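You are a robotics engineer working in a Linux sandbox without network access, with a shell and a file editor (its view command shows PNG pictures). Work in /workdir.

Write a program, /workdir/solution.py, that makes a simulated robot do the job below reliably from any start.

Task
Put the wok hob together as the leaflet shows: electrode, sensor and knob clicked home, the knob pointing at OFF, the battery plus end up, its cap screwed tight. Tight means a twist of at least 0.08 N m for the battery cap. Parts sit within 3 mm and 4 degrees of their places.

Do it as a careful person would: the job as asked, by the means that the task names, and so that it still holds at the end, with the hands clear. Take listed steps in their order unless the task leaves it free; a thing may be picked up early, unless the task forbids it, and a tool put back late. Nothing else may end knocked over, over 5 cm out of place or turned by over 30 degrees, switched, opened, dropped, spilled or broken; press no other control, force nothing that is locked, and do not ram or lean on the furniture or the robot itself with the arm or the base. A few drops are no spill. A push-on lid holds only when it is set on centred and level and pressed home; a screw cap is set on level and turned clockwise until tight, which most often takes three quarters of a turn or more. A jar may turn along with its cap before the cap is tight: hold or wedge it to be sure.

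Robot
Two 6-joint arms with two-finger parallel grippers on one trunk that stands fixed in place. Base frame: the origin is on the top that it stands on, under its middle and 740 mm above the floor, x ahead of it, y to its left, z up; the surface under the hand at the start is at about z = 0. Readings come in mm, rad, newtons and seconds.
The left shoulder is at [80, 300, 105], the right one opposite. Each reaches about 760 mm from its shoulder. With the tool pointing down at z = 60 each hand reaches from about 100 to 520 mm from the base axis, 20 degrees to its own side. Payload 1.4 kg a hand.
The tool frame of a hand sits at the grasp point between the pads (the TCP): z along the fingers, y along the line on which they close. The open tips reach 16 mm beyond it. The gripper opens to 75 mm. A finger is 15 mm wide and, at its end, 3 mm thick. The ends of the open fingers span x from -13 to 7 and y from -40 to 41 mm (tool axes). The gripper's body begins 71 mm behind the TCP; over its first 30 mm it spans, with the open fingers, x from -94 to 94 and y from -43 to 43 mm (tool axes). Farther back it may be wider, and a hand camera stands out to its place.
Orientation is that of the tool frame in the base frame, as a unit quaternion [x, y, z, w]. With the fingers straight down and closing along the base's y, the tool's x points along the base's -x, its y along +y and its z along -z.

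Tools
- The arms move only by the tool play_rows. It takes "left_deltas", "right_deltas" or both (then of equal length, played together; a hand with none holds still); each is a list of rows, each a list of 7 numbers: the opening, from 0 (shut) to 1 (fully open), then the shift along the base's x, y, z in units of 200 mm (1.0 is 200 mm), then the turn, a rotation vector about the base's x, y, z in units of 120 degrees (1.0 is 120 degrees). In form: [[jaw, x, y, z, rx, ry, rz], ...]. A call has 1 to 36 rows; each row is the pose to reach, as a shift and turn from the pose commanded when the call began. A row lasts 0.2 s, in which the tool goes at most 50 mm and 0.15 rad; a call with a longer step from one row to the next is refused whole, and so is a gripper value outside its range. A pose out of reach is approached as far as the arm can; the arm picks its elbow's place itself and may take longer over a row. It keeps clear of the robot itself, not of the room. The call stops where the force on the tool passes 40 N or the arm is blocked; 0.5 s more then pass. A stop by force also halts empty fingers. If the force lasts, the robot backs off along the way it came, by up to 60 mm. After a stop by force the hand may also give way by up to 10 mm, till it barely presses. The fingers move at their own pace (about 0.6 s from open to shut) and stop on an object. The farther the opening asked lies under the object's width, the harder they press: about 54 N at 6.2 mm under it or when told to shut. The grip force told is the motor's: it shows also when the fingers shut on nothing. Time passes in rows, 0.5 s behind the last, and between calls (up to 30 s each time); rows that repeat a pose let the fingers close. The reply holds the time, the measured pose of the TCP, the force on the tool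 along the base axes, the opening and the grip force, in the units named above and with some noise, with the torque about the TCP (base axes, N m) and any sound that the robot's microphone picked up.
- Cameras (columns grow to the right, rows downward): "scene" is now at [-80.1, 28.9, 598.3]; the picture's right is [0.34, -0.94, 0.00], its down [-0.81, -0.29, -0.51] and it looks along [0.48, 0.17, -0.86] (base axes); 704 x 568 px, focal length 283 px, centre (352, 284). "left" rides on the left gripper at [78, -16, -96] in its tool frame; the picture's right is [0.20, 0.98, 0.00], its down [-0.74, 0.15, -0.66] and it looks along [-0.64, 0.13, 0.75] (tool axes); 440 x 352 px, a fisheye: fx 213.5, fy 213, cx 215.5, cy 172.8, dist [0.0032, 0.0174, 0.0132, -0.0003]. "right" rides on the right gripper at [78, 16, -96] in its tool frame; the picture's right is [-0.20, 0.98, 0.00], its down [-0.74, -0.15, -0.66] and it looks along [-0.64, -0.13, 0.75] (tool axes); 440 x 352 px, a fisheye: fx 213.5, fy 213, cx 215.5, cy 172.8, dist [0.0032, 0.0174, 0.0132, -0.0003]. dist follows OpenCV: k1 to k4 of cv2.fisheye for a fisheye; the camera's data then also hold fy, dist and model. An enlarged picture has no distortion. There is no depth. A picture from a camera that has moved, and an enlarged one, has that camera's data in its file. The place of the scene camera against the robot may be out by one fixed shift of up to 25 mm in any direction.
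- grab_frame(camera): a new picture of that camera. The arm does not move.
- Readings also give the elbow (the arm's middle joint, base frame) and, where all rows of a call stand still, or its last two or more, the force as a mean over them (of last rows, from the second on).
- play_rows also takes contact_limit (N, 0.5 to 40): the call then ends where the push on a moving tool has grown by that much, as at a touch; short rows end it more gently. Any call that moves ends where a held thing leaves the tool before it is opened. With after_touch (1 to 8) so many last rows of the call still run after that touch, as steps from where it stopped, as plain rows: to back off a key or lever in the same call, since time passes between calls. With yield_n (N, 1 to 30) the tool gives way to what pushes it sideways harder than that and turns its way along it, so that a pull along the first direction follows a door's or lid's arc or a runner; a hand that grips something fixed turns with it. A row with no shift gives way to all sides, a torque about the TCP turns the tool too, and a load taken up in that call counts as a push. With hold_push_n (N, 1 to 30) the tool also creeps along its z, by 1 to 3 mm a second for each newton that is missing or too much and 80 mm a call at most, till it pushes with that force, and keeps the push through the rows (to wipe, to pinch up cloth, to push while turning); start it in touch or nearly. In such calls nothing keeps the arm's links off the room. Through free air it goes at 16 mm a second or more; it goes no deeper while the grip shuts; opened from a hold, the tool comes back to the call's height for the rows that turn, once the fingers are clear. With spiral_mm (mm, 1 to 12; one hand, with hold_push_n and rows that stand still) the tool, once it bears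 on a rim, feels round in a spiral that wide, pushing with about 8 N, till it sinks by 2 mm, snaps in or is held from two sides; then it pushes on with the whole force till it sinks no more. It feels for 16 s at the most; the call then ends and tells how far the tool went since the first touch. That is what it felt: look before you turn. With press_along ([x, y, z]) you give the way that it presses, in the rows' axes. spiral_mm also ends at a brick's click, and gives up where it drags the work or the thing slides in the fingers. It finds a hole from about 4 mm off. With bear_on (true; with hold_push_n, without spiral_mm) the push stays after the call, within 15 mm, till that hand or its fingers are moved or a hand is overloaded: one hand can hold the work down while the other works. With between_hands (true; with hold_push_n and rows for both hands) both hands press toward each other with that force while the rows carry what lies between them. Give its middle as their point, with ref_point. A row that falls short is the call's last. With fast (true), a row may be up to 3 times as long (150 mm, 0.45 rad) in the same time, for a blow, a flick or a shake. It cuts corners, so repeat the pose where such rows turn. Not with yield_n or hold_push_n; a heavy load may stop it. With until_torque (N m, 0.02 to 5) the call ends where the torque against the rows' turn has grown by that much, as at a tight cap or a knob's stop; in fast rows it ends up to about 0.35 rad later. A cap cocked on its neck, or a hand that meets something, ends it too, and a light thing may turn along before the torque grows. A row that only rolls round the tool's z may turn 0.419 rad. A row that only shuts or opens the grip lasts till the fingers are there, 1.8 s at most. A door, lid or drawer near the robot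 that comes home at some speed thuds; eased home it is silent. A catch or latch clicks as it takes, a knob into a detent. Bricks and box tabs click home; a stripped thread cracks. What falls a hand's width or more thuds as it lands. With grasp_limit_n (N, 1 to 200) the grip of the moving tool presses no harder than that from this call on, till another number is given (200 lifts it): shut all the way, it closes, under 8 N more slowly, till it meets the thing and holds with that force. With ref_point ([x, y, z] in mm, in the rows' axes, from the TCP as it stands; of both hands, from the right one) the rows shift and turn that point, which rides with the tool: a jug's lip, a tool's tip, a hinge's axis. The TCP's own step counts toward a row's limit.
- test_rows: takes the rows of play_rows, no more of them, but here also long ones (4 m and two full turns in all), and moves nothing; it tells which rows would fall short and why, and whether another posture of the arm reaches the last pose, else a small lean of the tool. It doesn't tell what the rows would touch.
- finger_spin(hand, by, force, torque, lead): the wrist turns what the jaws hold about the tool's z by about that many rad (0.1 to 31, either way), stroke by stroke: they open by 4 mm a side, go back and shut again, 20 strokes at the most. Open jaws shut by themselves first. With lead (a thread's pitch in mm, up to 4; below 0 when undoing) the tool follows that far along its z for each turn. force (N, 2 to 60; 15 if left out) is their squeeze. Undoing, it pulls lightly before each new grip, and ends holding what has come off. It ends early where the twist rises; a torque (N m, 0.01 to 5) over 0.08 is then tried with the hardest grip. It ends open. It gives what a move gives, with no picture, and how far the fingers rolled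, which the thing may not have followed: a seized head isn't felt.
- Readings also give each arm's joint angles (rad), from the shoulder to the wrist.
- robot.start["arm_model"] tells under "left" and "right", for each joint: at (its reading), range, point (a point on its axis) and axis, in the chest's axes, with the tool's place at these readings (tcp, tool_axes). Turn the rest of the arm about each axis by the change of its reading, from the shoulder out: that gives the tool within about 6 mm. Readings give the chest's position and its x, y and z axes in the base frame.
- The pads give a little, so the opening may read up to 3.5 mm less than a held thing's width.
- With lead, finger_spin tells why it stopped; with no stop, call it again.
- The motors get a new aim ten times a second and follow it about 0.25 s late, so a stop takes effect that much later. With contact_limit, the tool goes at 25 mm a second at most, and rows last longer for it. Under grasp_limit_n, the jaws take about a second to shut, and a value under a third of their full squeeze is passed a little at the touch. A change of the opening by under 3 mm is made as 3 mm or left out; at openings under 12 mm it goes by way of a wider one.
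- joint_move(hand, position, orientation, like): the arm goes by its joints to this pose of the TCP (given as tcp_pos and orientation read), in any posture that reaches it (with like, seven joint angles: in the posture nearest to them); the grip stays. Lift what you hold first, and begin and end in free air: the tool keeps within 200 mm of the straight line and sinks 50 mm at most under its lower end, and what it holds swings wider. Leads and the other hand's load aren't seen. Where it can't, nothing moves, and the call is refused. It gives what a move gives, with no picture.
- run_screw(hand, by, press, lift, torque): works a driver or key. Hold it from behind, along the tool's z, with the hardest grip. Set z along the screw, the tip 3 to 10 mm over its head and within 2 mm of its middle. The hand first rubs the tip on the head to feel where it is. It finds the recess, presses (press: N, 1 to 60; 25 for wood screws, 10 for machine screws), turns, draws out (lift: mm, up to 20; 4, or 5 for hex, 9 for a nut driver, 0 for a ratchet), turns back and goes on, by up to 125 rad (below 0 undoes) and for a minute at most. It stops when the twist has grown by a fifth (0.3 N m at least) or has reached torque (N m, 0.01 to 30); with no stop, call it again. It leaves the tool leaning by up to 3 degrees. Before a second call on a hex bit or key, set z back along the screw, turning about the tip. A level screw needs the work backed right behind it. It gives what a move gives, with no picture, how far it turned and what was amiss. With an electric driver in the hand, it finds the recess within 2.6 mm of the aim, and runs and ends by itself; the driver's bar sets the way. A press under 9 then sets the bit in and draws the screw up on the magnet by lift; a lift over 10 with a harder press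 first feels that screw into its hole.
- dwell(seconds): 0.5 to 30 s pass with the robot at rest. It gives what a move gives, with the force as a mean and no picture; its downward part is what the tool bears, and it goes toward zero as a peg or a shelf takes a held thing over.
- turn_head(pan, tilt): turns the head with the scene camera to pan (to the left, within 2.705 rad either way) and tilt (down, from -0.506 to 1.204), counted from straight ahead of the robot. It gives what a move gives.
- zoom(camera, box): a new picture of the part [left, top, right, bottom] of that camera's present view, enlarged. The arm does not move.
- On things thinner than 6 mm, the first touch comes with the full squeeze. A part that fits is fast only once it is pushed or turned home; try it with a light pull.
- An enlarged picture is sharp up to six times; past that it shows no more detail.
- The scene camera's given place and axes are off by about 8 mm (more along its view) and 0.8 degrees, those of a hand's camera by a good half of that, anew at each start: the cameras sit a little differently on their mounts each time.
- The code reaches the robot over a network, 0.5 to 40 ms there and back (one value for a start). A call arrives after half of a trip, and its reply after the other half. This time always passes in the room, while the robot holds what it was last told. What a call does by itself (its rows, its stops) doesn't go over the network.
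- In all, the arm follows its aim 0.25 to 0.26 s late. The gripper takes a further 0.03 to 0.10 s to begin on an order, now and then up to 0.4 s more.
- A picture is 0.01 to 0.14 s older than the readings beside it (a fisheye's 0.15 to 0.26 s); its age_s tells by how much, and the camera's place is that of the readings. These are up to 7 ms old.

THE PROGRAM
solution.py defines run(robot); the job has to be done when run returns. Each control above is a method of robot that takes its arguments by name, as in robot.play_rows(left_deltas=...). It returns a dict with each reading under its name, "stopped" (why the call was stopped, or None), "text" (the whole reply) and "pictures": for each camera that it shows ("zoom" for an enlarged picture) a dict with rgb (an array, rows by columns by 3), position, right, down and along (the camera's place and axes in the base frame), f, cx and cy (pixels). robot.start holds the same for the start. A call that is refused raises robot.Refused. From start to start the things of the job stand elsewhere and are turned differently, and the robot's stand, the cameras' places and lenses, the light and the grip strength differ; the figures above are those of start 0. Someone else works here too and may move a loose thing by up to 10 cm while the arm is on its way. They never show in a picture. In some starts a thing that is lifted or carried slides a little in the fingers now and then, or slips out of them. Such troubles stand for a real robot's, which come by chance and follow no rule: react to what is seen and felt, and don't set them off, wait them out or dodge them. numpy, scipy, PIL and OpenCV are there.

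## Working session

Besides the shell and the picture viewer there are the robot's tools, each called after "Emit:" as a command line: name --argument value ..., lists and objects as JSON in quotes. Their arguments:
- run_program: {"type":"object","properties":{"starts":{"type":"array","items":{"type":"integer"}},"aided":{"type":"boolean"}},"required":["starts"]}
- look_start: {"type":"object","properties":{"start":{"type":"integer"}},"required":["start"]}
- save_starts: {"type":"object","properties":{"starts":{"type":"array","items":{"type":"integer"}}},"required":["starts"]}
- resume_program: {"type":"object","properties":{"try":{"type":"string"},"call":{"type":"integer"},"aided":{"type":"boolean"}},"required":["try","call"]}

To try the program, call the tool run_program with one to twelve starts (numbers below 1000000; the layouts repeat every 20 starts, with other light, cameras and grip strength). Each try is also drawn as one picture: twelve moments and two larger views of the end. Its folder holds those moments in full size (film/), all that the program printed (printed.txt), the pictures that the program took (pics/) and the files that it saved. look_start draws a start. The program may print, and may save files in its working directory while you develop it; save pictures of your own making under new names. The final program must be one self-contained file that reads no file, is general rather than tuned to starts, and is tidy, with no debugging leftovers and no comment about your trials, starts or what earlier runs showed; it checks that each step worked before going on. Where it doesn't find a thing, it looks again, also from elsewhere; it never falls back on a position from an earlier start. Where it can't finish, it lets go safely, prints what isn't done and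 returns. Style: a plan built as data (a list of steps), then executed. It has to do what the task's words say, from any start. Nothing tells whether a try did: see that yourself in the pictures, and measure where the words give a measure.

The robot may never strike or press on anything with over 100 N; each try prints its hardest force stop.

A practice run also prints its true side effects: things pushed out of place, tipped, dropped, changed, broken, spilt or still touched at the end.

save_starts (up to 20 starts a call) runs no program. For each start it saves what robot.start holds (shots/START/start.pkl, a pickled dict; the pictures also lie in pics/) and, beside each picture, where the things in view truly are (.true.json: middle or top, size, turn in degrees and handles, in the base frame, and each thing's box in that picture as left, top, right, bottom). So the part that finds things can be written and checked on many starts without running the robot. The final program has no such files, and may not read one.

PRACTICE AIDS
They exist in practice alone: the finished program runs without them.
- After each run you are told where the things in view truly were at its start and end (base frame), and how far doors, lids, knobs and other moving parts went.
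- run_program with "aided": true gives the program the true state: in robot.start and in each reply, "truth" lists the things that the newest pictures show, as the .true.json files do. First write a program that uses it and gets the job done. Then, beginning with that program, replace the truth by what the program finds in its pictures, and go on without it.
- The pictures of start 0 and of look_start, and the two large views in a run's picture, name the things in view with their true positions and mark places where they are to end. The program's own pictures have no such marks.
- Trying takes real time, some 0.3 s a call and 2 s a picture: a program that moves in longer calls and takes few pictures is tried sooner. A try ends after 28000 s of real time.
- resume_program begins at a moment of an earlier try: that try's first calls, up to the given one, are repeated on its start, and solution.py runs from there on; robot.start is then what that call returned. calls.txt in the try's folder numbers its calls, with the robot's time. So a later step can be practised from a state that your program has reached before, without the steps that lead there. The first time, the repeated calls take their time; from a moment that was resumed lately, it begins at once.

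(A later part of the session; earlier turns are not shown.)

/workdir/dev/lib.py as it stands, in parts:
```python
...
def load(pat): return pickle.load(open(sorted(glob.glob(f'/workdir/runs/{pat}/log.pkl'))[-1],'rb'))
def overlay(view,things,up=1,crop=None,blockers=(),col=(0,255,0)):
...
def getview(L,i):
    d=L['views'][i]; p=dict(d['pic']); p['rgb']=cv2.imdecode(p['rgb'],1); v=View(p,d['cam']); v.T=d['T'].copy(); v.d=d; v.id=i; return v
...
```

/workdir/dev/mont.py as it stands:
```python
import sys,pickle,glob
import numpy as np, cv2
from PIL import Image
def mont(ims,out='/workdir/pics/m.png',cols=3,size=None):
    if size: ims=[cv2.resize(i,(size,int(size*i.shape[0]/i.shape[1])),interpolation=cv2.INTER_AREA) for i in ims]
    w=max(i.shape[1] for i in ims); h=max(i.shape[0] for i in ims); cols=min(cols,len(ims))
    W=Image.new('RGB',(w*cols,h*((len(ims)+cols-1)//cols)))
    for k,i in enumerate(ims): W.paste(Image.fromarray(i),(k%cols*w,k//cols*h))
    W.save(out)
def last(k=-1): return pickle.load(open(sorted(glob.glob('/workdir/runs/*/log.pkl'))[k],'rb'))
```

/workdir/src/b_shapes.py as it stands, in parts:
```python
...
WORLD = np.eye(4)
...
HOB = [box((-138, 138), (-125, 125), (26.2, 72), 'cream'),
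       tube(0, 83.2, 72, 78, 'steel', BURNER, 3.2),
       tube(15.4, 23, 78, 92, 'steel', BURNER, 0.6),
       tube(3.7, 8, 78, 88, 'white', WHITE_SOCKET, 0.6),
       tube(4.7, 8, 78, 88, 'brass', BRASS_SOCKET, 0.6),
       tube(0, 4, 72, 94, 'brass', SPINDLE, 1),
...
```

```bash
cd /workdir; cat src/h_plan.py src/j_main.py src/y_dev.py
```

```text
# ---------------------------------------------------------------- choosing arm, hold and stopovers

LIFT = 30.0         # how far over a thing the hand arrives and leaves
STOPOVER_COST = 6.0


@dataclass
class Carry:
    """One arm takes a part with one hold and brings it from the pose source to the pose target."""
    arm: Arm
    hold: np.ndarray
    grip: Grip
    source: np.ndarray
    target: np.ndarray
    final: bool


def raised(tools, by):
    """Tool poses drawn back the way, nearest to upward, in which open fingers leave what lies between them."""
    tools = tools.copy()
    tools[..., :3, 3] += by * unit(Z - tools[..., 2:3, 1] * tools[..., :3, 1])
    return tools


def squared(part, in_hand):
    """The part's pose in the hand once the pads have centred it and turned it square to themselves."""
    hold = inv(in_hand)
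    regular = part.spins[:, None] @ np.array([h for h, *_ in part.regular_holds])
    nearest = regular.reshape(-1, 4, 4)[norm((regular - hold)[..., :3, :] * [20, 40, 20, 1], axis=(-1, -2)).argmin()]
    across = nearest[:3, 1] if abs(nearest[2, 1]) > 0.5 else unit(hold[:3, 1] * [1, 1, 0])
    pad = apply(hold, PAD)
    pad += across * (across @ (apply(nearest, PAD) - pad))
    return inv(pose(rot(swing(hold[:3, 1], across)) @ hold[:3, :3], pad) @ pose(p=-PAD))


class Stop:
    """A pose of a part, with what it costs an arm to take it or leave it there with each of its holds."""

    def __init__(self, cell, part, T, rise=LIFT, effort=0.0, slant=95):
        self.cell, self.part, self.T, self.rise = cell, part, T, rise
        self.arms = list(cell.arms.values())
        self.tools = T @ part.spins @ part.holds[:, None]
        self.table = np.full((2,) + self.tools.shape[:2], np.inf)
        self.checked = np.zeros(self.table.shape, bool)
        for arm, table in zip(self.arms, self.table):
            bulges = [(-94, 45, -66), (-94, -45, -66), (-90, 0, -53), *apply(arm.told_mount, CAMERA_CASE.corners)]
            heights = place(self.tools, bulges + [(5, 0, 15.7), (-6.5, 0, 15.7)])[..., 2]
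            fit = (heights[..., :-2].min(-1) > 4) & (heights[..., -2:].min(-1) > 0.5)
            fit &= self.tools[..., 2, 2] < -np.cos(slant * DEG)
            tools = self.tools[fit]
            q = arm.joints(tools)
            slack = np.minimum(arm.slack(q), arm.slack(arm.joints(raised(tools, rise))) + 0.04)
            lever = norm((tools[:, :3, 3] - arm.frames(q)[3][:, :3, 3])[:, :2], axis=1)
            cost = 0.1 / np.maximum(slack, 0.01) + 0.15 * q[:, 5] ** 2 + (0.2 + effort) * (lever / 100) ** 2
            cost += 2 * sum(norm((tools - bad)[:, :3] * [35, 35, 35, 1], axis=(1, 2)) < 25 for bad in cell.setbacks)
            table[fit] = np.where(slack > 0.06, cost, np.inf)
        self.reachable = np.isfinite(self.table)

    @property
    def costs(self):
        return self.table.min(2)

    def confirm(self, hand, hold, onward):
        """Tells whether the hold's best entry has been checked for collisions; if not, checks the most promising ones."""
        if self.checked[hand, hold, self.table[hand, hold].argmin()]:
            return True
        arm, table = self.arms[hand], self.table[hand]
        grip = self.part.hold_grips[hold]
        alike = np.array([g is grip for g in self.part.hold_grips])[:, None]
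        promise = np.where(alike & ~self.checked[hand], table + onward[hand][:, None], np.inf)
        promise[hold, table[hold].argmin()] = 0
        entries = np.unravel_index(np.argsort(promise, None)[:min(40, np.isfinite(promise).sum())], table.shape)
        self.checked[hand][entries] = True
        ease = self.ease(arm, self.tools[entries], grip, 0)
        table[entries] += np.where(ease.min(0) > 0, 1.5 * (np.maximum(1 - ease, 0) ** 2).sum(0), np.inf)
        return False

    def ease(self, arm, tools, grip, hopeless):
        """The room, at these poses and on the way out, for fingertips, hand and arm: 0 is just enough, 1 is ample."""
        cell, part, opening = self.cell, self.part, grip.width + grip.spare
        points = arm.hand_points(opening, True)
        tips = points[:, 2] > -15
        own, others = [(part.solids, self.T)], cell.things([part]) + cell.feet() + [(KEEP_CLEAR, WORLD)]
        ease = np.ones((3, len(tools)))
        for rise in (0, 6, 14, self.rise):
            left = np.flatnonzero(ease.min(0) > hopeless)
            if not len(left):
                break
            at = raised(tools[left], rise)
            ends = place(at, points[tips])
            rooms = [(np.min([distance(others, ends, 3) - 0.6, distance(own, ends, 3), 2 * ends[..., 2] - 1], (0, 2))) / 2]
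            if rise in (0, self.rise):
                hand, body = cell.room(arm, arm.joints(at), points[~tips], own + others, 12, opening, PARKED)
                rooms += [(hand - 4) / 8, (body - 5) / 15]
            ease[:len(rooms), left] = np.minimum(ease[:len(rooms), left], np.nan_to_num(rooms, nan=-9))
        return ease

    def squeeze_in(self):
        """For a part in a tight spot: the roomiest of holds that are a little askew, with the fingers barely open."""
        random, found = np.random.default_rng(0), []
        limits = np.r_[3.5, 2.5, 1, np.array([8, 6, 12]) * DEG]
        for (hand, arm), grip in itertools.product(enumerate(self.arms), self.part.grips):
            tools = self.tools[self.reachable[hand] & np.array([g is grip for g in self.part.hold_grips])[:, None]]
            if not len(tools):
                continue
            grip = replace(grip, spare=6)
            tools, askew = random.choice(tools, 300), np.zeros((300, 6))
            for stride in (0.5, 0.5, 0.3, 0.2, 0.1):
                askew = np.clip(askew + stride * random.normal(size=askew.shape), -1, 1)
                tried = tools @ pose(p=PAD) @ np.array([nudge(v * limits) for v in askew]) @ pose(p=-PAD)
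                merit = self.ease(arm, tried, grip, -2).min(0) - 0.1 * (askew ** 2).sum(1)
                merit[np.minimum(*(arm.slack(arm.joints(raised(tried, by))) for by in (0, self.rise))) < 0.03] = -9
                best = np.tile(np.argsort(-merit)[:15], 8)
                top, tool, tools, askew = merit[best[0]], tried[best[0]], tools[best], askew[best]
            note('squeeze', arm.hand, grip.width, top, askew[0])  # dev
            if top > -0.6:
                found.append((hand, (inv(self.T) @ tool, grip, 4 + grip.cost - 6 * top)))
        return found


def free_spots(cell, part):
    """Places to put a part down for a while, with room all round: on the table, the board and the hob's case."""
    spots = [(x, y, 0) for x in (-200, -235) for y in range(-400, 401, 25)]
    spots += [(x, y, 12) for x in range(-125, 51, 25) for y in range(-350, 351, 25)] + [apply(cell.hob, (-105, 0, 72))]
    spots = np.array(spots, float)
    ring = np.array([T[:3, 0] for T in turns(12)]) * (part.reach + 8)
    things = cell.things([part]) + [(KEEP_CLEAR, WORLD)] + cell.feet()
    under = spots[:, None] + ring - Z
    borne = (np.minimum(distance(cell.fixtures(), under, 5), under[..., 2]) < 0).all(1)
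    room = np.zeros(len(spots))
    free = borne
    for extra in range(-int(part.reach), 50, 6):
        around = spots[:, None] + np.array([T[:3, 0] for T in turns(36)]) * (part.reach + extra)
        free = free & (np.minimum(distance(things, around + 7 * Z, 6), distance(things, around + 18 * Z, 6)) > 4).all(1)
        room[free] = extra
    kept = []
    for i in np.argsort(np.abs(spots[:, 1] - cell.middle_line) / 100 - room):
        if room[i] > 8 and all(norm(spots[i] - other) > 110 for other in kept):
            kept.append(spots[i])
    return kept


def cheapest_carry(part, stops):
    """The first carry of the cheapest way from stops[0] to stops[1], by way of any of the others, and its cost."""
    tolls = [np.inf, np.inf] + [STOPOVER_COST + sum(norm(stop.T[:3, 3] - end.T[:3, 3]) for end in stops[:2]) / 300
                                for stop in stops[2:]]
    while True:
        costs = np.array([stop.costs for stop in stops])
        # onward[k]: the cost of finishing from each hold with at most k stopovers; hence[k]: the same from each stop.
        onward, hence = [costs[1] + part.hold_costs], []
        for _ in range(3 if len(stops) > 2 else 0):
            hence.append((costs + onward[-1]).min((1, 2)) + tolls)
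            onward.append(np.minimum(onward[0], (costs + hence[-1][:, None, None]).min(0) + part.hold_costs))
        total = (costs[0] + onward[-1]).min()
        if not np.isfinite(total):
            return None, total
        here, legs, sure = 0, [], True
        for k in reversed(range(len(onward))):
            hand, hold = np.unravel_index((costs[here] + onward[k]).argmin(), onward[k].shape)
            there = 1 if onward[0][hand, hold] <= onward[k][hand, hold] else (costs[:, hand, hold] + hence[k - 1]).argmin()
            sure &= stops[here].confirm(hand, hold, onward[k]) & stops[there].confirm(hand, hold, costs[here] + part.hold_costs)
            legs.append((hand, hold, there))
            here = there
            if there == 1:
                break
        if sure:
            hand, hold, there = legs[0]
            source, target = (s.T @ part.spins[s.table[hand, hold].argmin()] for s in (stops[0], stops[there]))
            note(part.name, 'cost', total, [('LR'[a], round(np.arctan2(-part.holds[h][2, 0], -part.holds[h][2, 2]) / DEG), part.hold_grips[h].width, round(float(part.hold_costs[h]), 1), stops[t].T[:3, 3].round().tolist() if t > 1 else '') for a, h, t in legs])  # dev
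            return Carry(stops[0].arms[hand], part.holds[hold], part.hold_grips[hold], source, target, there == 1), total


def stopovers(cell, part):
    stops = []
    for spot, tilt in itertools.product(free_spots(cell, part), part.rests):
        may_roll_off = tilt == 90 and spot[2] > 50
        if (tilt == part.rests[0] or part.T[2, 2] < np.cos((tilt - 40) * DEG)) and not may_roll_off:
            yaws = range(0, 360, 45) if tilt == 90 else range(0, 360 // part.symmetry, 30)
            stops += [Stop(cell, part, part.resting(spot, tilt * DEG, yaw * DEG)) for yaw in yaws]
    return stops


def carry_with(cell, part, holds, seat, to_seat):
    """The best carry with one of some special holds, each given with its hand; it ends at the seat only if to_seat."""
    part.set_holds([hold for _, hold in holds])
    stops, regular = [Stop(cell, part, part.T), Stop(cell, part, *seat)], len(part.regular_holds)
    stops[0].table[:], stops[0].checked[:] = np.inf, True
    for number, (hand, _) in enumerate(holds, regular):
        stops[0].table[hand, number, 0] = 0
    if not to_seat:
        stops[1].table[:, regular:] = np.inf
    return cheapest_carry(part, stops)[0] or cheapest_carry(part, stops + stopovers(cell, part))[0]


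def plan_carry(cell, part, seat):
    """The next carry that brings a part toward its seat, which is given by the arguments of a Stop."""
    part.set_holds()
    stops = [Stop(cell, part, part.T), Stop(cell, part, *seat)]
    carry, cost = cheapest_carry(part, stops)
    if cost > STOPOVER_COST + 6:
        carry, cost = cheapest_carry(part, stops + stopovers(cell, part))
    carry = carry or carry_with(cell, part, stops[0].squeeze_in(), seat, False)
    if carry is None:
        part.lose()
        raise Trouble(f'no hold brings the {part.name} to its seat')
    return carry


# ---------------------------------------------------------------- the plan

PLAN = [Step('electrode', WHITE_SOCKET, height=79, depth=9, rise=29, fixing='click'),
        Step('sensor', BRASS_SOCKET, height=79, depth=9, rise=29, fixing='click'),
        Step('burner head', BURNER, height=80, depth=12, rise=34),
        Step('flame ring', BURNER, height=98, depth=5, rise=42, on='burner head'),
        Step('ring cover', BURNER, height=105.5, depth=7, rise=35, on='flame ring'),
        Step('crown', BURNER, height=110, depth=10, rise=30, on='burner head'),
        Step('crown cover', BURNER, height=125, depth=7, rise=27, on='crown'),
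        Step('collar', SPINDLE, height=72, depth=22, rise=42),
        Step('battery', WELL, height=42, depth=41, rise=60, drop=2),
        Step('knob', SPINDLE, height=81.5, depth=13, rise=33, fixing='click'),
        Step('battery cap', WELL, height=72.4, depth=11, rise=42, fixing='screw'),
        Step('wok stand', BURNER, height=72, depth=6, rise=88)]
ATTEMPTS = 12


def attempt(cell, step):
    """Brings a step's part to its seat, or to a place from which it can be taken there."""
    part = cell.parts[step.part]
    if part.T is None:
        search(cell, [part])
    if part.T is None:
        raise Trouble(f'the {part.name} is not to be found')
    if not step.is_done(cell):
        Handling(cell, step, plan_carry(cell, part, step.stop(cell))).run()
    part.seated = step.is_done(cell)


def assemble(cell):
    cell.raise_arms()
    cell.find_hob()
    for arm in cell.arms.values():
        cell.calibrate(arm)
        cell.park(arm)
    search(cell, list(cell.parts.values()), 4)
    work(cell)  # dev
def work(cell):  # dev
    attempts = Counter()
    while True:
        _LOG.setdefault('states', {})[len(_LOG['calls'])] = _state(cell); note('STATE')  # dev
        with suppress(Trouble):
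            review(cell)
        step = next((step for step in PLAN if not cell.parts[step.part].seated), None)
        if step is None or attempts[step.part] == ATTEMPTS:
            return
        attempts[step.part] += 1
        try:
            attempt(cell, step)
        except Trouble as trouble:
            note('TROUBLE', trouble)  # dev
            print(f'{step.part}: {trouble}')


def run(robot):
    cell = Cell(robot)
    try:
        assemble(cell)
    except Trouble as trouble:
        print(trouble)
    finally:  # dev
        _save()  # dev
    for arm in cell.arms.values():
        with suppress(Trouble):
            cell.park(arm)
    left = [step.part for step in PLAN if not cell.parts[step.part].seated]
    print('Not done: ' + ', '.join(left) if left else 'The hob is assembled.')
import time as _time, pickle as _pickle
_T0=_time.time(); _LOG=dict(calls=[],views=[],notes=[]); _CELL=[]
def note(*a):
    with np.printoptions(precision=2,suppress=True,linewidth=250):
        s=' '.join(f'{x:.2f}' if isinstance(x,(float,np.floating)) else str(x) for x in a)
    s=f"[{_time.time()-_T0:.0f}s c{len(_LOG['calls'])} v{len(_LOG['views'])}] "+s
    _LOG['notes'].append(s)
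    if _CELL: open('notes.txt','a').write(s+'\n')
    else: print(s)
def _hook():
    call,look,init=Link.call,Cell.look,Cell.__init__
    def call2(self,name,**kw):
        t=_time.time(); r=call(self,name,**kw)
        _LOG['calls'].append(dict(name=name,kw=kw,wall=_time.time()-t,r={k:v for k,v in r.items() if k!='pictures'}))
        if r.get('pictures'): self.lastpic=list(r['pictures'].values())[-1]
        if r.get('truth'): self.truth={**getattr(self,'truth',{}),**{t['name']:t for t in r['truth']}}
        extra=[l for l in r['text'].split('\n') if not l.startswith(('time','left_','right_','left joints','right joints','chest','head')) and 'times; it has' not in l and l!='taken' and l.strip()]
        if extra or r.get('stopped'): note('   >',name,r.get('stopped'),extra)
        return r
    def look2(self,camera,*a,**kw):
        v=look(self,camera,*a,**kw)
        if v is not None:
            p=dict(self.link.lastpic); p['rgb']=cv2.imencode('.png',np.asarray(p['rgb']))[1]
            v.id=len(_LOG['views'])
            _LOG['views'].append(dict(pic=p,cam=camera,T=v.T.copy(),call=len(_LOG['calls']),tag=getattr(self,'tag',''),parts={k:None if x.T is None else x.T.copy() for k,x in self.parts.items()},
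              arms={h:dict(q=x.q,tool=x.tool,opening=x.opening,errors=x.errors.copy(),stand=x.stand,mount=x.mount(),load=x.load and (x.load.name,x.load.in_hand.copy())) for h,x in self.arms.items()}))
        return v
    def init2(self,robot):
        init(self,robot)
        if type(robot).__name__=='Robot': _CELL.append(self)
        _LOG['start']=robot.start; self.link.truth={t['name']:t for t in robot.start.get('truth') or []}
    Link.call,Cell.look,Cell.__init__=call2,look2,init2
_hook()
_NAMES={'spark electrode':'electrode','flame sensor':'sensor','burner head':'burner head','flame ring':'flame ring','ring cover':'ring cover','inner flame crown':'crown','inner flame cover':'crown cover','knob collar':'collar','hob battery':'battery','hob knob':'knob','battery cap':'battery cap','wok stand':'wok stand'}
def _true(name):
    tr=_CELL[0].link.truth if _CELL else {}
    k=[k for k,v in _NAMES.items() if v==name][0]
    if k not in tr: return None
    W=np.array([372,[t for t in _LOG['start']['truth'] if t['name']=='flame ring'][0]['centre'][1]+338,0.])
    return np.array(tr[k]['centre'])-W,tr[k]['yaw'],tr[k]['tilt'],tr[k]['foot_top_z']
def _save():
    if _CELL: _LOG['fixes']={h:a.fixes for h,a in _CELL[0].arms.items()}
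    note('wall in calls',sum(c['wall'] for c in _LOG['calls']),'cpu',_time.process_time())
    _pickle.dump(_LOG,open('log.pkl','wb'))
def _state(c,**more):
    return dict(arms={n:{k:_pickle.loads(_pickle.dumps(v)) for k,v in vars(a).items() if k in('errors','spread','stand','trim','bias','aim','jaw','told_mount')} for n,a in c.arms.items()},parts={n:(p.T,p.last_seen,p.seated) for n,p in c.parts.items()},scene=c.lenses['scene'].T,wood=c.wood,**more)
def _resume(robot,run,key='state',n=None):
    L=_pickle.load(open(f'/workdir/runs/{run}/log.pkl','rb')); S=L[key] if n is None else L[key][n]
    now=robot.start; robot.start=L['start']; c=Cell(robot)
    c.link.call('dwell',seconds=.5)
    for h,d in S['arms'].items(): vars(c.arms[h]).update(d)
    for k,(T,ih,se) in S['parts'].items(): p=c.parts[k]; p.T,p.last_seen,p.seated,p.fast=T,ih,se,se
    c.lenses['scene'].T=S['scene']; c.wood=S['wood']
    return c,S
```

```bash
cd /workdir; cat src/i_work.py; cat dev/lib.py; cat dev/sh.py; cat dev/off.py; ls dev runs
```

```text
# ---------------------------------------------------------------- taking a part and putting it in

TIGHT = 0.25    # N m: well over what the cap needs, so that the joints' friction can't pass for it


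@dataclass
class Step:
    """One line of the leaflet: a part and its seat."""
    part: str
    place: tuple            # the seat's x and y on the hob
    height: float           # of the part's foot when it is home
    depth: float            # how far it slides from its first touch till it is home
    rise: float             # how far over its seat it is brought in
    on: str = None          # the part that it sits on, if not on the hob itself
    fixing: str = None      # 'click' or 'screw', if it doesn't simply rest there
    drop: float = 0.0       # how much of its way it goes after the fingers have let go

    def seat(self, cell):
        T = cell.hob @ pose(p=(*self.place, self.height))
        if self.on and cell.parts[self.on].seated:
            T[:2, 3] += np.clip(cell.parts[self.on].centre[:2] - T[:2, 3], -1.2, 1.2)
        return T

    def stop(self, cell):
        """The seat as the arguments of a Stop."""
        return (moved(self.seat(cell), Z * self.drop), self.rise, 0.5 * (self.fixing == 'click'),
                10 if self.fixing == 'screw' else 95)

    def offset(self, cell, T):
        """How far the part at T is from its seat: sideways, upward, in tilt and in turn (mm and degrees)."""
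        part, seat = cell.parts[self.part], self.seat(cell)
        shift = apply(T, part.middle) - apply(seat, part.middle)
        turn = 0 if part.round else wrap(heading(T[:3, 0]) - heading(seat[:3, 0]), 2 * np.pi / part.symmetry)
        return np.array([norm(shift[:2]), shift[2], norm(swing(T[:3, 2], seat[:3, 2])) / DEG, turn / DEG])

    def is_done(self, cell):
        part = cell.parts[self.part]
        return (part.T is not None and (part.fast or not self.fixing)
                and bool((np.abs(self.offset(cell, part.T)) < (2.2, 2.0 + self.drop / 4, 3.0, 3.0)).all()))


class Handling:
    """One carry of a part, from taking hold of it to letting go."""

    def __init__(self, cell, step, carry):
        self.cell, self.step, self.part, self.carry, self.arm = cell, step, cell.parts[step.part], carry, carry.arm
        self.opening = carry.grip.width + carry.grip.spare
        self.origin = None      # the tool's pose where the part was taken, as long as the hand alone bears the part

    @property
    def felt(self):
        """The held part's pose by the arm's readings."""
        return self.arm.tool @ self.part.in_hand

    def run(self):
        """Does the carry. However it goes, the hand ends open, above the part."""
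        self.approach()
        try:
            self.take()
            self.deliver()
        except Trouble:
            self.cell.setbacks.append(self.arm.tool)
            self.put_back()
            raise
        finally:
            self.release()

    def deliver(self):
        step, target = self.step, self.carry.target
        if not (step.fixing == 'screw' and (step.offset(self.cell, self.part.T)[:3] < (2.5, 6, 6)).all()):
            self.lift()
            target = self.bring()
            if not self.carry.final:
                return self.lower(target)
            self.insert(target)
        if step.fixing:
            getattr(self, step.fixing)(target)

    # ------------------------------------------------------------ taking hold

    def approach(self):
        """Comes down over the part and measures where it is."""
        cell, arm, part, hold = self.cell, self.arm, self.part, self.carry.hold
        part.T = self.carry.source
        cell.park(cell.other(arm))
        cell.setbacks.append(part.T @ hold)
        cell.travel(arm, arm.joints(raised(part.T @ hold, LIFT)), self.opening)
        lean = 1 if abs(part.T[2, 2]) > 0.999 else 4
        for _ in range(2 if self.carry.grip.spare < 8 else 1):
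            cell.tag = 'pre'  # dev
            T = observe(cell, arm, part, [part.T], (1.5, 1.5, 0.2 + 0.3 * lean, lean, lean, 3))
            if T is None or norm(apply(T, part.middle) - part.centre) > 6:
                note('true', _true(part.name), part.centre)  # dev
                part.lose()
                raise Trouble(f'the {part.name} is not where it was')
            part.T = T
            note('true', _true(part.name), part.centre)  # dev
            arm.settle(raised(T @ hold, 14), within=(0.7, 2))
        cell.setbacks.pop()

    def take(self):
        arm, part = self.arm, self.part
        if norm(arm.settle(part.T @ self.carry.hold, within=(0.6, 0.8))) > 2.5:
            raise Trouble(f'the fingers do not get down around the {part.name}')
        arm.grip(0)
        part.in_hand, arm.load = squared(part, inv(arm.tool) @ part.T), part
        note('grip', arm.opening, arm.read('grasp_force'), arm.read('force'))  # dev
        self.check_grip()

    def check_grip(self):
        if not -min(4.5, self.carry.grip.width / 2) < self.arm.opening - self.carry.grip.width < 2.5:
            raise Trouble(f'the {self.part.name} is not between the pads')

    def lift(self):
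        self.origin, self.part.fast = self.arm.tool, False
        self.arm.steer(raised(self.origin, LIFT + 4), rest=2)
        self.watch()

    def watch(self, *also):
        """Measures how the part lies in the hand."""
        self.check_grip()
        self.cell.tag = 'held'  # dev
        tool = self.arm.tool @ pose(p=PAD)
        guesses = [tool @ pose(rot(Y * swivel * DEG)) @ inv(tool) @ self.felt for swivel in (0, -10, 10, -22, 22)]
        T = observe(self.cell, self.arm, self.part, guesses, (2, 2, 2, 4, 4, 4), also)
        if T is None:
            raise Trouble(f'the {self.part.name} is not seen in the hand')
        self.part.T, self.part.in_hand = T, inv(self.arm.tool) @ T
        note('true', _true(self.part.name), self.part.centre, np.arccos(T[2, 2]) / DEG)  # dev

    # ------------------------------------------------------------ carrying

    def facing(self, target):
        """The target, for a round part turned as the part is now."""
        if not self.part.round:
            return target
        return pose(rot(swing(self.felt[:3, 2], target[:3, 2])) @ self.felt[:3, :3], target[:3, 3])

    def adapt(self):
        """Plans the carry anew if the part has slid in the fingers; tells whether it has."""
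        hold, hand = inv(self.part.in_hand), list(self.cell.arms).index(self.arm.hand)
        slide = gap(self.carry.hold @ pose(p=PAD), hold @ pose(p=PAD))
        if norm(slide[:3]) < 3.5 and norm(slide[3:]) < 7 * DEG:
            return False
        note('SLID', slide[:3], slide[3:] / DEG)  # dev
        carry = carry_with(self.cell, self.part, [(hand, (hold, self.carry.grip, 0))], self.step.stop(self.cell), True)
        if carry is None:
            raise Trouble(f'the {self.part.name} has slid too far in the fingers')
        self.carry = carry
        return True

    def bring(self):
        """Carries the part over its target and lines it up there by eye; returns the target as it is lined up."""
        arm, part, looks = self.arm, self.part, 0
        for _ in range(8):
            looks = 0 if self.adapt() else looks
            final, target = self.carry.final, self.carry.target
            rise, hover = (self.step.rise, self.step.depth - self.step.drop + 3) if final else (LIFT, 5)
            if looks == 0:
                self.cell.travel(arm, arm.joints(moved(target, Z * rise) @ self.carry.hold))
                self.check_grip()
                arm.settle(moved(target, Z * max(hover + 6, rise - 14)) @ self.carry.hold, within=(2, 3))
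            else:
                target = self.facing(target)
                if looks > 1 and norm(gap(self.felt, target)[:2]) < 0.55:
                    return target
                arm.settle(moved(target, Z * hover), part.in_hand, (0.3, 1.5) if final else (2, 2))
                if looks > 3 or not final:
                    return target
            self.watch(apply(target, part.hull))
            looks += 1
        raise Trouble(f'the {part.name} keeps sliding in the fingers')

    def lower(self, target, mouth=np.inf):
        """Lets the part sink toward the target till something bears it; tells how far over the target that is."""
        goal = moved(target, Z * gap(target, self.felt)[2])
        while True:
            height = gap(target, self.felt)[2]
            goal = moved(goal, -Z * (1.5 if height > mouth - 3 else 3))
            self.arm.steer(goal @ inv(self.part.in_hand))
            miss = gap(self.felt, goal)
            note('  h', gap(target, goal)[2], gap(target, self.felt)[2], miss[:2], miss[3:] / DEG, self.arm.read('force'))  # dev
            if miss[2] < -5 or height < -6:
                return gap(target, self.felt)[2]
            self.arm.correct(np.clip(miss, -1.5, 1.5) * [0.5, 0.5, 0, 0.25, 0.25, 0.25], goal[:3, 3])

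    # ------------------------------------------------------------ seating

    def push(self, target, force):
        """Bears down on the part where it is; tells how far over the target it then is."""
        self.check_grip()
        here = moved(target, Z * (gap(target, self.felt)[2] - 1.5))
        self.arm.steer(here @ inv(self.part.in_hand), -force * Z, rest=2)
        note('  F', force, gap(target, self.felt) * [1, 1, 1, 57, 57, 57], self.arm.read('force'), self.arm.read('ft_torque'))  # dev
        return gap(target, self.felt)[2] + 0.2 * force

    def insert(self, target):
        """Slides the part into its seat, lining it up anew whenever it lands on the rim."""
        mouth, self.cell.link.heard = self.step.depth - self.step.drop, ''
        for _ in range(6):
            height = self.lower(target, mouth)
            for force in (3, 6):
                if height > mouth - 3:
                    height = self.push(target, force)
            if height < mouth - 3:
                break
            self.watch(apply(target, self.part.hull))
            height = gap(target, self.felt)[2]
            note('STALL', gap(target, self.felt)[:3])  # dev
            if height < mouth - 3:
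                break
            self.arm.settle(moved(target, Z * (mouth + 3)), self.part.in_hand, (0.3, 1.5))
        else:
            raise Trouble(f'the {self.part.name} does not go into its seat')
        self.origin = None
        for force in (2, 4, 6, 8):
            if height > 1.0:
                height = self.push(target, force)

    def heard_click(self):
        return any(sound in self.cell.link.heard for sound in ('snap', 'click'))

    def click(self, target):
        """Presses harder and harder till the part is heard to snap in."""
        try:
            for force in range(9, 37, 3):
                if not self.heard_click():
                    self.push(target, force)
        finally:
            self.part.fast = self.heard_click()
        if not self.part.fast:
            raise Trouble(f'the {self.part.name} does not click')

    def free_turns(self, tool, target, stride):
        """The poses through which the tool can go on turning about the target's axis, a stride at a time."""
        tools = np.array([target @ pose(rot(Z * stride * i)) @ inv(target) @ tool for i in range(1, 17)])
        q = self.arm.joints(tools)
        free = self.arm.slack(q) > 0.05
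        rooms = self.cell.room(self.arm, np.nan_to_num(q), self.arm.hand_points(60, False), opening=60)
        return list(tools[np.cumprod(free & (np.minimum(*rooms) > 3)) > 0])

    def turn(self, target, angle):
        """Turns the cap by up to an angle, stroke by stroke. Tells how far it went if it came tight, else None."""
        arm, part, stride, turned = self.arm, self.part, np.copysign(20 * DEG, angle), 0.0
        level = moved(target, 2 * Z)
        for _ in range(12):
            for tool in self.free_turns(self.facing(level) @ inv(part.in_hand), target, stride):
                twists, turned = [], turned + stride
                while len(twists) < 2 and all(twist > TIGHT for twist in twists):
                    tool[2, 3] = arm.tool[2, 3]
                    arm.steer(moved(tool, turn=Z * stride / 8 * len(twists)), -2.5 * Z, rest=1, stride=25)
                    twists.append(arm.read('ft_torque')[2])
                note('  turn', turned / DEG, twists, gap(target, self.felt)[:3], arm.read('force'))  # dev
                if min(twists) > TIGHT:
                    return turned
                if abs(turned) >= abs(angle):
                    return None
            arm.steer(arm.tool)
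            arm.grip(60)
            upright = pose(rot(swing(arm.tool[:3, 2], -Z)) @ arm.tool[:3, :3], apply(level, 14 * Z)) @ pose(p=-PAD)
            back = [upright] + self.free_turns(upright, target, -stride)
            for tool in back:
                arm.steer(tool, stride=25)
            arm.settle(back[-1], within=(0.8, 1.5))
            arm.grip(0)
            part.in_hand = inv(back[-1]) @ level
            self.check_grip()
        return None

    def screw(self, target):
        """Screws the cap tight; if it jams before it is down, backs it off and begins again."""
        for _ in range(3):
            turned = self.turn(target, -4 * 2 * np.pi)
            if turned is None:
                break
            self.arm.steer(self.arm.tool, rest=1)
            self.part.in_hand = inv(self.arm.tool) @ self.facing(moved(target, Z))
            self.watch()
            note('SCREWED', turned / DEG, self.step.offset(self.cell, self.part.T))  # dev
            self.part.fast = abs(turned) > 3 * np.pi or self.step.offset(self.cell, self.part.T)[1] < 1.8
            if self.part.fast:
                return
            self.turn(target, 60 * DEG - turned)
        raise Trouble(f'the {self.part.name} does not come tight')

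    # ------------------------------------------------------------ letting go

    def put_back(self):
        """Sets a part that the hand still bears down where it came from, or else right below the hand."""
        arm = self.arm
        if self.origin is None:
            return
        arm.grip(0)
        if arm.opening < 1.5:
            return
        with suppress(Trouble):
            arm.steer(raised(arm.tool, 15))
        with suppress(Trouble):
            self.cell.travel(arm, arm.joints(raised(self.origin, LIFT)))
        with suppress(Trouble):
            self.lower(moved(self.felt, -Z * apply(self.felt, self.part.hull)[:, 2].min()))

    def release(self):
        """Takes the push off the part, opens the fingers, leaves upward and looks where the part has come to rest."""
        cell, arm, part = self.cell, self.arm, self.part
        with suppress(Trouble):
            if arm.load is not None:
                part.T = self.felt
                arm.steer(arm.tool, -Z * (1 + part.weight))
        tool, arm.load = arm.tool, None
        for move in (lambda: arm.steer(tool), lambda: arm.grip(max(self.opening, arm.opening + 4)),
                     lambda: arm.steer(raised(tool, LIFT / 2)), lambda: arm.steer(raised(tool, LIFT + 4), rest=1)):
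            with suppress(Trouble):
                move()
        cell.tag = 'put'  # dev
        near = norm(apply(self.carry.target, part.middle) - part.centre) < 12
        T = observe(cell, arm, part, [self.carry.target] * int(near) + [part.T], (1.5, 1.5, 1.5, 2, 2, 3))
        if T is None:
            part.lose()
        else:
            part.T = part.tidy(T)
        note('PUT', part.name, T is not None and self.step.offset(cell, T), _true(part.name))  # dev


import glob,os,pickle,time
for _f in sorted(glob.glob('/workdir/src/[a-y]_*.py')): exec(compile(open(_f).read(),_f,'exec'))
from mont import mont
np.set_printoptions(precision=2,suppress=True,linewidth=200)
def load(pat): return pickle.load(open(sorted(glob.glob(f'/workdir/runs/{pat}/log.pkl'))[-1],'rb'))
def overlay(view,things,up=1,crop=None,blockers=(),col=(0,255,0)):
    im=cv2.resize(view.rgb.astype(np.uint8),None,fx=up,fy=up,interpolation=cv2.INTER_CUBIC)
    C=inv(view.T); al=[(s,C@T) for s,T in list(things)+list(blockers)]
    for s,T in things:
        t=Trace(view,s,C@T,al,spacing=4)
        if not len(t.at): continue
        ok=t.support(C@T)
        for (u,v),o in zip((t.at+.5)*up-.5,ok):
            u,v=int(round(u)),int(round(v)); im[v:v+1+(up>1),u:u+1+(up>1)]=col if o else (255,0,255)
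    if crop is not None: im=im[int(crop[1]*up):int(crop[3]*up),int(crop[0]*up):int(crop[2]*up)]
    return im
def getview(L,i):
    d=L['views'][i]; p=dict(d['pic']); p['rgb']=cv2.imdecode(p['rgb'],1); v=View(p,d['cam']); v.T=d['T'].copy(); v.d=d; v.id=i; return v
def img(L,i): return cv2.imdecode(L['views'][i]['pic']['rgb'],1)
def upright(v,im=None):
    im=v.rgb.astype(np.uint8) if im is None else im
    c=v.T[:3,3]+150*v.rays(v.size/2); d=v.pixels(c+Z)-v.pixels(c); a=np.degrees(np.arctan2(d[0],-d[1])); h,w=im.shape[:2]
    return cv2.warpAffine(im,cv2.getRotationMatrix2D((w/2,h/2),a,1),(w,h))
def ortho(v,o,ex,ey,xr,yr,s=5,step=10):
    xs=np.arange(xr[0],xr[1],1/s); ys=np.arange(yr[1],yr[0],-1/s)
    P=o+xs[None,:,None]*ex+ys[:,None,None]*ey
    im=sample(v.rgb,v.pixels(P)); im=(255*(im/255)**.7).astype(np.uint8); g=im.copy()
    for x in range(int(np.ceil(xr[0]/step))*step,xr[1],step): cv2.line(g,(int((x-xr[0])*s),0),(int((x-xr[0])*s),9999),(0,255,255),1)
    for y in range(int(np.ceil(yr[0]/step))*step,yr[1],step): cv2.line(g,(0,int((yr[1]-y)*s)),(9999,int((yr[1]-y)*s)),(0,255,255),1)
    im=cv2.addWeighted(im,.75,g,.25,0)
    for x in range(int(np.ceil(xr[0]/step))*step,xr[1],step): cv2.putText(im,str(x),(int((x-xr[0])*s)+1,10),0,.33,(255,255,0))
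    for y in range(int(np.ceil(yr[0]/step))*step,yr[1],step): cv2.putText(im,str(y),(0,int((yr[1]-y)*s)-1),0,.33,(255,255,0))
    return im
_P={}
def parts():
    if not _P: _P.update({p.name:p for p in make_parts()})
    return _P
def show(L,ids,size=400,cols=4,gamma=.7,over=True,up=True):
    ims=[]
    for i in ids:
        v=getview(L,i); th=[]
        if 'fit' in v.d and over: v.T=v.d['fitT']; th=[(parts()[v.d['fit'][0]].solids,v.d['fit'][1]),(HOB,WORLD)]
        im=overlay(v,th); im=(255*(im/255)**gamma).astype(np.uint8)
        if v.camera!='scene' and up and v.bend is None: im=upright(v,im)
        if v.camera=='scene': im=im[:,68:636]
        im=cv2.resize(im,(size,size*im.shape[0]//im.shape[1]),interpolation=cv2.INTER_AREA); cv2.putText(im,str(i),(2,14),0,.5,(255,255,0)); ims.append(im)
    mont(ims,cols=cols)
from lib import *
import sys
show(load(sys.argv[1]),eval(sys.argv[2]),*map(eval,sys.argv[3:]))
from lib import *
import json,lib
NAMES=lib._NAMES
class Fake: pass
R=pickle.load(open('cols.pkl','rb'))
def cell(k,parts):
    r=Fake(); r.start=pickle.load(open(f'/workdir/shots/{k}/start.pkl','rb')); c=Cell(r)
    tr={t['name']:t for f in glob.glob(f'/workdir/shots/{k}/pics/*.true.json') for t in json.load(open(f))['things']}
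    if k in R: tr={**load(f'011_start{k}')['truth'],**tr}
    tr.setdefault('battery cap',dict(centre=[160,400,13],yaw=0,tilt=0)); tr.setdefault('hob battery',dict(centre=[170,-370,25],yaw=0,tilt=0))
    W=np.array([372,tr['flame ring']['centre'][1]+338,0.])
    for a in c.arms.values(): a.stand=pose(p=-W)
    c.parts={p.name:p for p in parts}
    for n,m in NAMES.items():
        t=tr[n]; p=c.parts[m]; p.seated=False; yaw=t["yaw"]+((90*np.random.randint(4) if k not in (13,18) or m!='electrode' else -90) if t['tilt']>60 and t['foot_top_z'][0]<8 else 90 if m=='knob' else 0)
        p.T=p.tidy(pose(rot(Z*yaw*DEG)@rot(Y*t['tilt']*DEG),np.array(t['centre'])-W)@pose(p=-p.middle)); p.t=t
        if k in R and t['tilt']>3 and R[k]['res'][m][0]>.5: p.T=p.tidy(R[k]['res'][m][1])
        if t['tilt']==90: p.T[2,3]=(12 if t['foot_top_z'][0]>8 else 0)+p.radius
    return c
SEATS={'electrode':((*WHITE_SOCKET,79),29,.5),'sensor':((*BRASS_SOCKET,79),29,.5),'burner head':((*BURNER,80),32,0),'flame ring':((*BURNER,98),40,0),'ring cover':((*BURNER,105.5),35,0),'crown':((*BURNER,110),30,0),'crown cover':((*BURNER,125),27,0),'collar':((*SPINDLE,72),42,0),'battery':((*WELL,44),55,0),'knob':((*SPINDLE,81),33,.5),'battery cap':((*WELL,72),40,0,2),'wok stand':((*BURNER,72),85,0)}
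if __name__=='__main__':
    import sys
    parts=make_parts()
    out=[]
    def note(*a): out.append(a)
    lib.note=note
    for k in map(int,sys.argv[1:]):
        c=cell(k,parts); txt=f'start {k}:'
        for n,(s,*d) in SEATS.items():
            t=time.time(); out.clear(); p=c.parts[n]
            try: plan_carry(c,p,pose(p=s),*d)
            except Trouble as x: txt+=f'\n   !! {x} {p.centre} {p.T[:3,2]}'
            sq=[(o[1][0],o[2],round(float(o[3]),2)) for o in out if o[0]=='squeeze']; txt+=f' SQ{sq}' if sq else ''
            if out and out[-1][0]!='squeeze' and (sq or len(out[-1][3])>2): o=out[-1]; txt+=f" {n[:6]} {o[2]:.0f}"+('' if len(o[3])==1 and o[2]<9 else str(o[3]).replace("'",'').replace(' ',''))+(' %.0fs'%(time.time()-t) if time.time()-t>15 else '')+';'
            p.T=pose(p=s)
        print(txt,flush=True)
dev:
a1.py
a3.py
armfit.py
cols.pkl
e1.py
e10.py
e11.py
e2.py
e3.py
e4.py
e5.py
e6.py
e7.py
e8.py
e9.py
hob.pkl
hobfit.py
kin0.py
lib.py
mk.sh
mont.py
o1
o2
off.py
p1.py
p2.py
partfit.py
sh.py
sub.py
t1.py
t10.py
t11.py
t12.py
t13.py
t14.py
t2.py
t3.py
t4.py
t5.py
t6.py
t7.py
t8.py
t9.py

runs:
001_start0
003_start0
004_start10
004_start2
005_start10
005_start2
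006_start3
007_start14
008_start0
008_start3
009_start3
009_start7
010_start12
011_start10
011_start11
011_start12
011_start15
011_start17
011_start2
011_start4
011_start5
011_start6
011_start7
012_start10
012_start11
013_start10
014_start10
015_start10
016_start13
016_start4
016_start6
016_start7
```

```bash
cd /workdir; cp -r src src_bak2; cat runs/016_start4/notes.txt | cut -c1-220; for k in 6 7 13; do echo == $k; grep -E "bearings|errors|scene|hob " runs/016_start$k/notes.txt | head -22| cut -c1-200; done
```

```text
[11s c5 v1] hob 0.96 [0.5, 0.4, 0.45, 0.26, 0.31, 0.38, 0.91, 0.92, 0.93, 0.34, 0.37, 0.3, 0.47, 0.36, 0.38]
[12s c7 v3] scene [0.95 0.85 0.83] [-0.86 -0.3  -0.38] [-0.02  0.08 -0.04] [365.29 138.11   0.  ]
[17s c10 v5] bearings left 0.38 [315, 434] [-2.49 -6.05 -5.75] [-1.35  0.29 -0.08]
[19s c13 v7] bearings left 0.00 [0, 0] [0. 0. 0.] [0. 0. 0.]
[22s c16 v9] bearings left 0.00 [0, 0] [0. 0. 0.] [0. 0. 0.]
[25s c19 v11] bearings left 0.33 [304, 353] [-4.05 -0.95 -1.63] [-0.47  0.85 -0.01]
[27s c22 v13] bearings left 0.00 [0, 0] [0. 0. 0.] [0. 0. 0.]
[30s c25 v15] bearings left 0.31 [339, 425] [-1.55  2.97  2.17] [ 0.65  0.36 -0.06]
[33s c28 v17] bearings left 0.96 [242, 323] [-5.14 13.08  3.38] [ 0.57  2.45 -2.76]
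[39s c31 v19] bearings left 0.90 [368, 429] [-9.37  0.45 -2.2 ] [0.55 0.29 0.75]
[43s c34 v21] bearings left 0.90 [373, 452] [4.44 1.58 1.17] [ 0.14 -0.44 -0.52]
[46s c37 v23] bearings left 0.90 [386, 469] [-0.28  0.71  0.48] [ 0.17 -0.11  0.06]
[50s c40 v25] bearings left 0.90 [341, 444] [-0.49 -0.84 -0.28] [-0.1  -0.06  0.26]
[52s c43 v27] bearings left 0.86 [421, 463] [ 0.44 -0.07 -0.41] [0.15 0.15 0.11]
[52s c43 v27] wall in calls 45.52 cpu 6.13
== 6
[10s c5 v1] hob 0.97 [0.55, 0.46, 0.42, 0.42, 0.39, 0.38, 0.91, 0.9, 0.92, 0.24, 0.29, 0.33, 0.48, 0.34, 0.34]
[12s c7 v3] scene [0.97 0.91 0.82] [-0.54 -0.23 -0.4 ] [-0.02  0.05 -0.03] [385.78 134.1    0.  ]
[16s c10 v5] bearings left 0.85 [296, 390] [-11.26   5.92  -5.74] [ 1.74 -1.62 -0.27]
[22s c13 v7] bearings left 0.83 [396, 406] [ 0.13 -3.47 -2.92] [ 1.41 -0.88  0.52]
[26s c16 v9] bearings left 0.84 [372, 393] [ 3.67  0.9  -0.63] [ 0.07 -0.2   0.15]
[29s c19 v11] bearings left 0.83 [334, 457] [-0.57 -0.1   0.15] [-0.15  0.08  0.16]
[33s c22 v13] bearings left 0.90 [398, 383] [ 0.09 -0.48  0.03] [-0.04 -0.15 -0.01]
[35s c25 v15] bearings left 0.89 [463, 387] [ 1.25  1.18 -0.19] [-0.02  0.18  0.22]
[38s c28 v17] bearings left 0.90 [352, 352] [0.43 0.64 0.29] [-0.14 -0.01  0.14]
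[38s c28 v17] errors [12.72  6.94 -1.06] [ 0.22 -0.47  0.15 -0.07 -0.12  0.02 -0.78 -1.52 -0.21  0.04  0.03  0.03  0.35  0.2   0.24] [-1.82  1.71 -7.26] [ 0.44 -0.25 -0.05]
[46s c32 v19] bearings right 0.88 [402, 439] [4.25 0.22 9.73] [ 0.21  3.18 -1.73]
[52s c35 v21] bearings right 0.85 [346, 409] [-6.07  0.37  6.21] [ 1.59  1.02 -0.99]
[56s c38 v23] bearings right 0.87 [346, 383] [3.46 3.43 3.64] [0.21 0.26 0.09]
[60s c41 v25] bearings right 0.93 [457, 366] [-0.25 -1.62 -1.32] [-0.23 -0.09 -0.06]
[64s c44 v27] bearings right 0.87 [312, 400] [-0.88  0.41  0.34] [-0.08  0.05 -0.14]
[66s c47 v29] bearings right 0.87 [313, 412] [ 0.16 -0.    0.04] [ 0.01  0.08 -0.07]
[68s c50 v31] bearings right 0.84 [341, 371] [-0.1  -0.37 -1.12] [ 0.05 -0.08  0.01]
[69s c50 v31] errors [10.55  4.7   1.62] [-0.33 -0.51 -0.27 -0.13 -0.4   0.66 -1.4  -0.65 -2.27  0.04  0.04  0.02  0.24  0.22  0.22] [-1.09 -0.15  7.92] [ 0.24  0.3  -0.31]
[93s c72 v51] measure electrode [49, 50] 0.88 [0.94 0.  ] [124, 0] x [-0.83  1.27  0.63] [-1.41 -0.98 -1.4 ] cam [1.12 0.34 0.08] hob [0.  0.9]
[103s c81 v53] measure electrode [51, 52] 0.70 [0.83 0.  ] [46, 0] x [-1.36 -0.59 -0.44] [0.22 0.16 0.01] cam [-0.81 -0.47 -0.09] hob [0. 1.]
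[103s c81 v53] measure electrode [51, 52] 0.49 [0.52 0.  ] [103, 0] x [-2.08  0.62 -1.13] [ 6.45  4.19 -1.85] cam [-0.86 -0.56  0.15] hob [0. 1.]
[104s c81 v53] measure electrode [51, 52] 0.24 [0.29 0.  ] [42, 0] x [-0.74 -1.42 -1.58] [-2.21 -1.43 -0.62] cam [-0.76 -0.39 -0.32] hob [0. 1.]
== 7
[11s c5 v1] hob 0.93 [0.48, 0.44, 0.4, 0.88, 0.88, 0.89, 0.88, 0.88, 0.89, 0.46, 0.33, 0.43, 0.4, 0.34, 0.3]
[12s c7 v3] scene [0.93 0.86 0.85] [-0.39  0.07 -0.14] [ 0.01  0.03 -0.01] [400.95  34.35   0.  ]
[17s c10 v5] bearings left 0.84 [317, 405] [-33.33   2.78   3.99] [-0.2   1.66 -0.83]
[23s c13 v7] bearings left 0.85 [346, 448] [-0.34 -1.45  4.25] [ 0.22 -1.08  0.88]
[28s c16 v9] bearings left 0.83 [312, 424] [ 5.14  2.93 -0.72] [-0.14 -0.03  0.45]
[32s c19 v11] bearings left 0.94 [306, 398] [-1.94  0.38 -0.1 ] [ 0.04  0.16 -0.12]
[34s c22 v13] bearings left 0.88 [326, 396] [-0.63 -0.11  0.15] [ 0.05 -0.02 -0.07]
[37s c25 v15] bearings left 0.89 [360, 490] [-0.03 -1.77 -0.53] [-0.16  0.27  0.15]
[41s c28 v17] bearings left 0.88 [323, 422] [ 0.39 -0.35 -0.08] [-0.14  0.05 -0.12]
[41s c28 v17] errors [37.5   3.56 -0.89] [ 0.09 -1.34  0.59 -0.29  0.21  0.79  0.81 -1.57  0.79  0.04  0.06  0.05  0.29  0.29  0.23] [-1.25  3.73 -3.99] [-0.49 -0.01 -0.17]
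[48s c32 v19] bearings right 0.90 [350, 371] [13.26  7.75 19.04] [-2.01 -1.5  -3.17]
[54s c35 v21] bearings right 0.83 [338, 364] [-21.06  -3.32   2.66] [ 0.92  0.58 -0.64]
[58s c38 v23] bearings right 0.79 [339, 415] [-2.7  -4.51 -1.87] [-0.24  0.24  0.17]
[63s c41 v25] bearings right 0.84 [358, 386] [ 0.27  0.78 -0.32] [ 0.31 -0.03  0.12]
[67s c44 v27] bearings right 0.82 [349, 474] [ 1.61 -1.47  0.57] [ 0.03  0.17 -0.26]
[69s c47 v29] bearings right 0.85 [388, 403] [ 1.3   0.94 -0.36] [ 0.02 -0.06  0.07]
[72s c50 v31] bearings right 0.85 [366, 354] [-0.45  0.3   0.71] [-0.02 -0.07  0.06]
[72s c50 v31] errors [42.96  7.44 -2.68] [-0.13 -0.66  0.49  0.24 -0.17 -0.05  2.93  2.67 -1.72  0.04  0.05  0.03  0.31  0.3   0.22] [-7.23  0.87 -4.5 ] [-0.09  0.01 -0.09]
[99s c72 v51] measure electrode [49, 50] 0.73 [0.78 0.62] [124, 8] x [0.95 0.26 0.28] [ 0.46  0.07 -1.01] cam [ 0.08 -0.33  0.8 ] hob [0.   0.56]
[108s c83 v53] measure electrode [51, 52] 0.61 [0.69 0.  ] [58, 0] x [-0.73 -0.72 -0.98] [ 0.15  0.03 -0.71] cam [-0.17 -1.85  0.72] hob [0.   0.43]
[108s c83 v53] measure electrode [51, 52] 0.36 [0.39 0.  ] [98, 0] x [-0.49 -0.39 -0.4 ] [-3.66 -0.85 -1.69] cam [-0.28 -2.19  0.36] hob [0.   0.43]
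[108s c83 v53] measure electrode [51, 52] 0.31 [0.33 0.  ] [116, 0] x [-2.89  1.24 -1.23] [-4.41  0.65 -7.25] cam [-0.34 -1.84  1.6 ] hob [0.   0.43]
== 13
[11s c5 v1] hob 0.96 [0.56, 0.43, 0.5, 0.43, 0.33, 0.4, 0.91, 0.91, 0.91, 0.35, 0.34, 0.27, 0.36, 0.38, 0.37]
[12s c7 v3] scene [0.97 0.91 0.85] [-0.46 -0.15 -0.34] [-0.01  0.04 -0.02] [366.39 121.75   0.  ]
[16s c10 v5] bearings left 0.85 [356, 459] [  0.88 -12.63   5.79] [0.05 1.82 1.45]
[22s c13 v7] bearings left 0.88 [386, 385] [-0.73 -4.06 -3.67] [ 1.55 -0.99  0.66]
[26s c16 v9] bearings left 0.86 [358, 385] [-2.5   5.76  1.39] [ 0.25 -0.46 -0.21]
[29s c19 v11] bearings left 0.88 [354, 467] [-1.49 -0.62 -0.03] [-0.11  0.06 -0.02]
[33s c22 v13] bearings left 0.93 [359, 399] [-0.4   0.5  -0.04] [-0.15  0.09  0.07]
[35s c25 v15] bearings left 0.91 [434, 406] [ 0.42 -0.42  0.32] [ 0.03 -0.09 -0.15]
[37s c28 v17] bearings left 0.94 [366, 378] [0.29 0.58 0.08] [-0.03 -0.11  0.08]
[37s c28 v17] errors [10.42 -6.4  -2.57] [ 0.34 -0.31 -0.44  0.22 -0.41  0.32  3.25  0.26 -0.7   0.04  0.05  0.02  0.26  0.38  0.27] [-2.57 -0.61  2.13] [ 0.42 -0.46 -0.06]
[46s c32 v19] bearings right 0.92 [309, 377] [ 0.17  4.51 19.45] [-3.4  -0.13 -2.34]
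[51s c35 v21] bearings right 0.86 [353, 393] [6.62 3.21 2.07] [ 1.22  0.02 -1.22]
[55s c38 v23] bearings right 0.87 [358, 447] [ 5.42 -3.53  1.86] [ 0.49 -0.13  0.09]
[61s c41 v25] bearings right 0.88 [344, 436] [-2.41  0.19 -0.03] [-0.19 -0.19  0.05]
[64s c44 v27] bearings right 0.92 [436, 420] [-0.81 -0.56  0.07] [-0.21  0.01  0.03]
[66s c47 v29] bearings right 0.95 [390, 335] [-1.21  1.9   0.12] [-0.11 -0.01 -0.29]
[68s c50 v31] bearings right 0.95 [369, 318] [-0.51  1.55  0.12] [-0.09  0.01 -0.3 ]
[68s c50 v31] errors [ 9.4  -2.59 -3.12] [-0.02 -1.02 -0.04 -0.02 -0.02  0.47  3.6   1.3  -1.86  0.04  0.06  0.04  0.25  0.36  0.28] [6.42 1.   6.9 ] [ 0.13  0.55 -0.39]
[109s c72 v51] measure electrode [49, 50] 0.81 [0.86 0.  ] [146, 0] x [0.22 0.11 0.62] [ 0.93 -0.41  0.1 ] cam [ 0.02 -0.22  0.03] hob [0. 0.]
[112s c76 v53] measure electrode [51, 52] 0.90 [0.95 0.  ] [150, 0] x [ 0.1  -0.34  0.34] [ 0.17 -0.07 -0.21] cam [-0.05  0.4   0.36] hob [0. 0.]
[118s c84 v55] measure electrode [53, 54] 0.57 [0.6 0. ] [149, 0] x [-0.    0.3  -0.32] [ 0.57 -0.09 -8.96] cam [0.16 0.17 0.06] hob [0. 0.]
[119s c84 v55] measure electrode [53, 54] 0.61 [0.64 0.  ] [149, 0] x [0.31 0.24 0.04] [ 0.76 -0.15 -9.1 ] cam [0.16 0.13 0.16] hob [0. 0.]
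```

```bash
cd /workdir/dev; cat > q1.py <<'E'
from lib import *
L=load('016_start4')
ims=[]
for i in (3,4,5,9,10,13,15,16):
    v=getview(L,i); im=overlay(v,[(HOB,WORLD)]); im=cv2.resize(im,(440,440*im.shape[0]//im.shape[1])); cv2.putText(im,str(i),(2,14),0,.5,(255,255,0)); ims.append(im)
mont(ims,cols=4)
E
python3 q1.py
```

```text
(no output)
```

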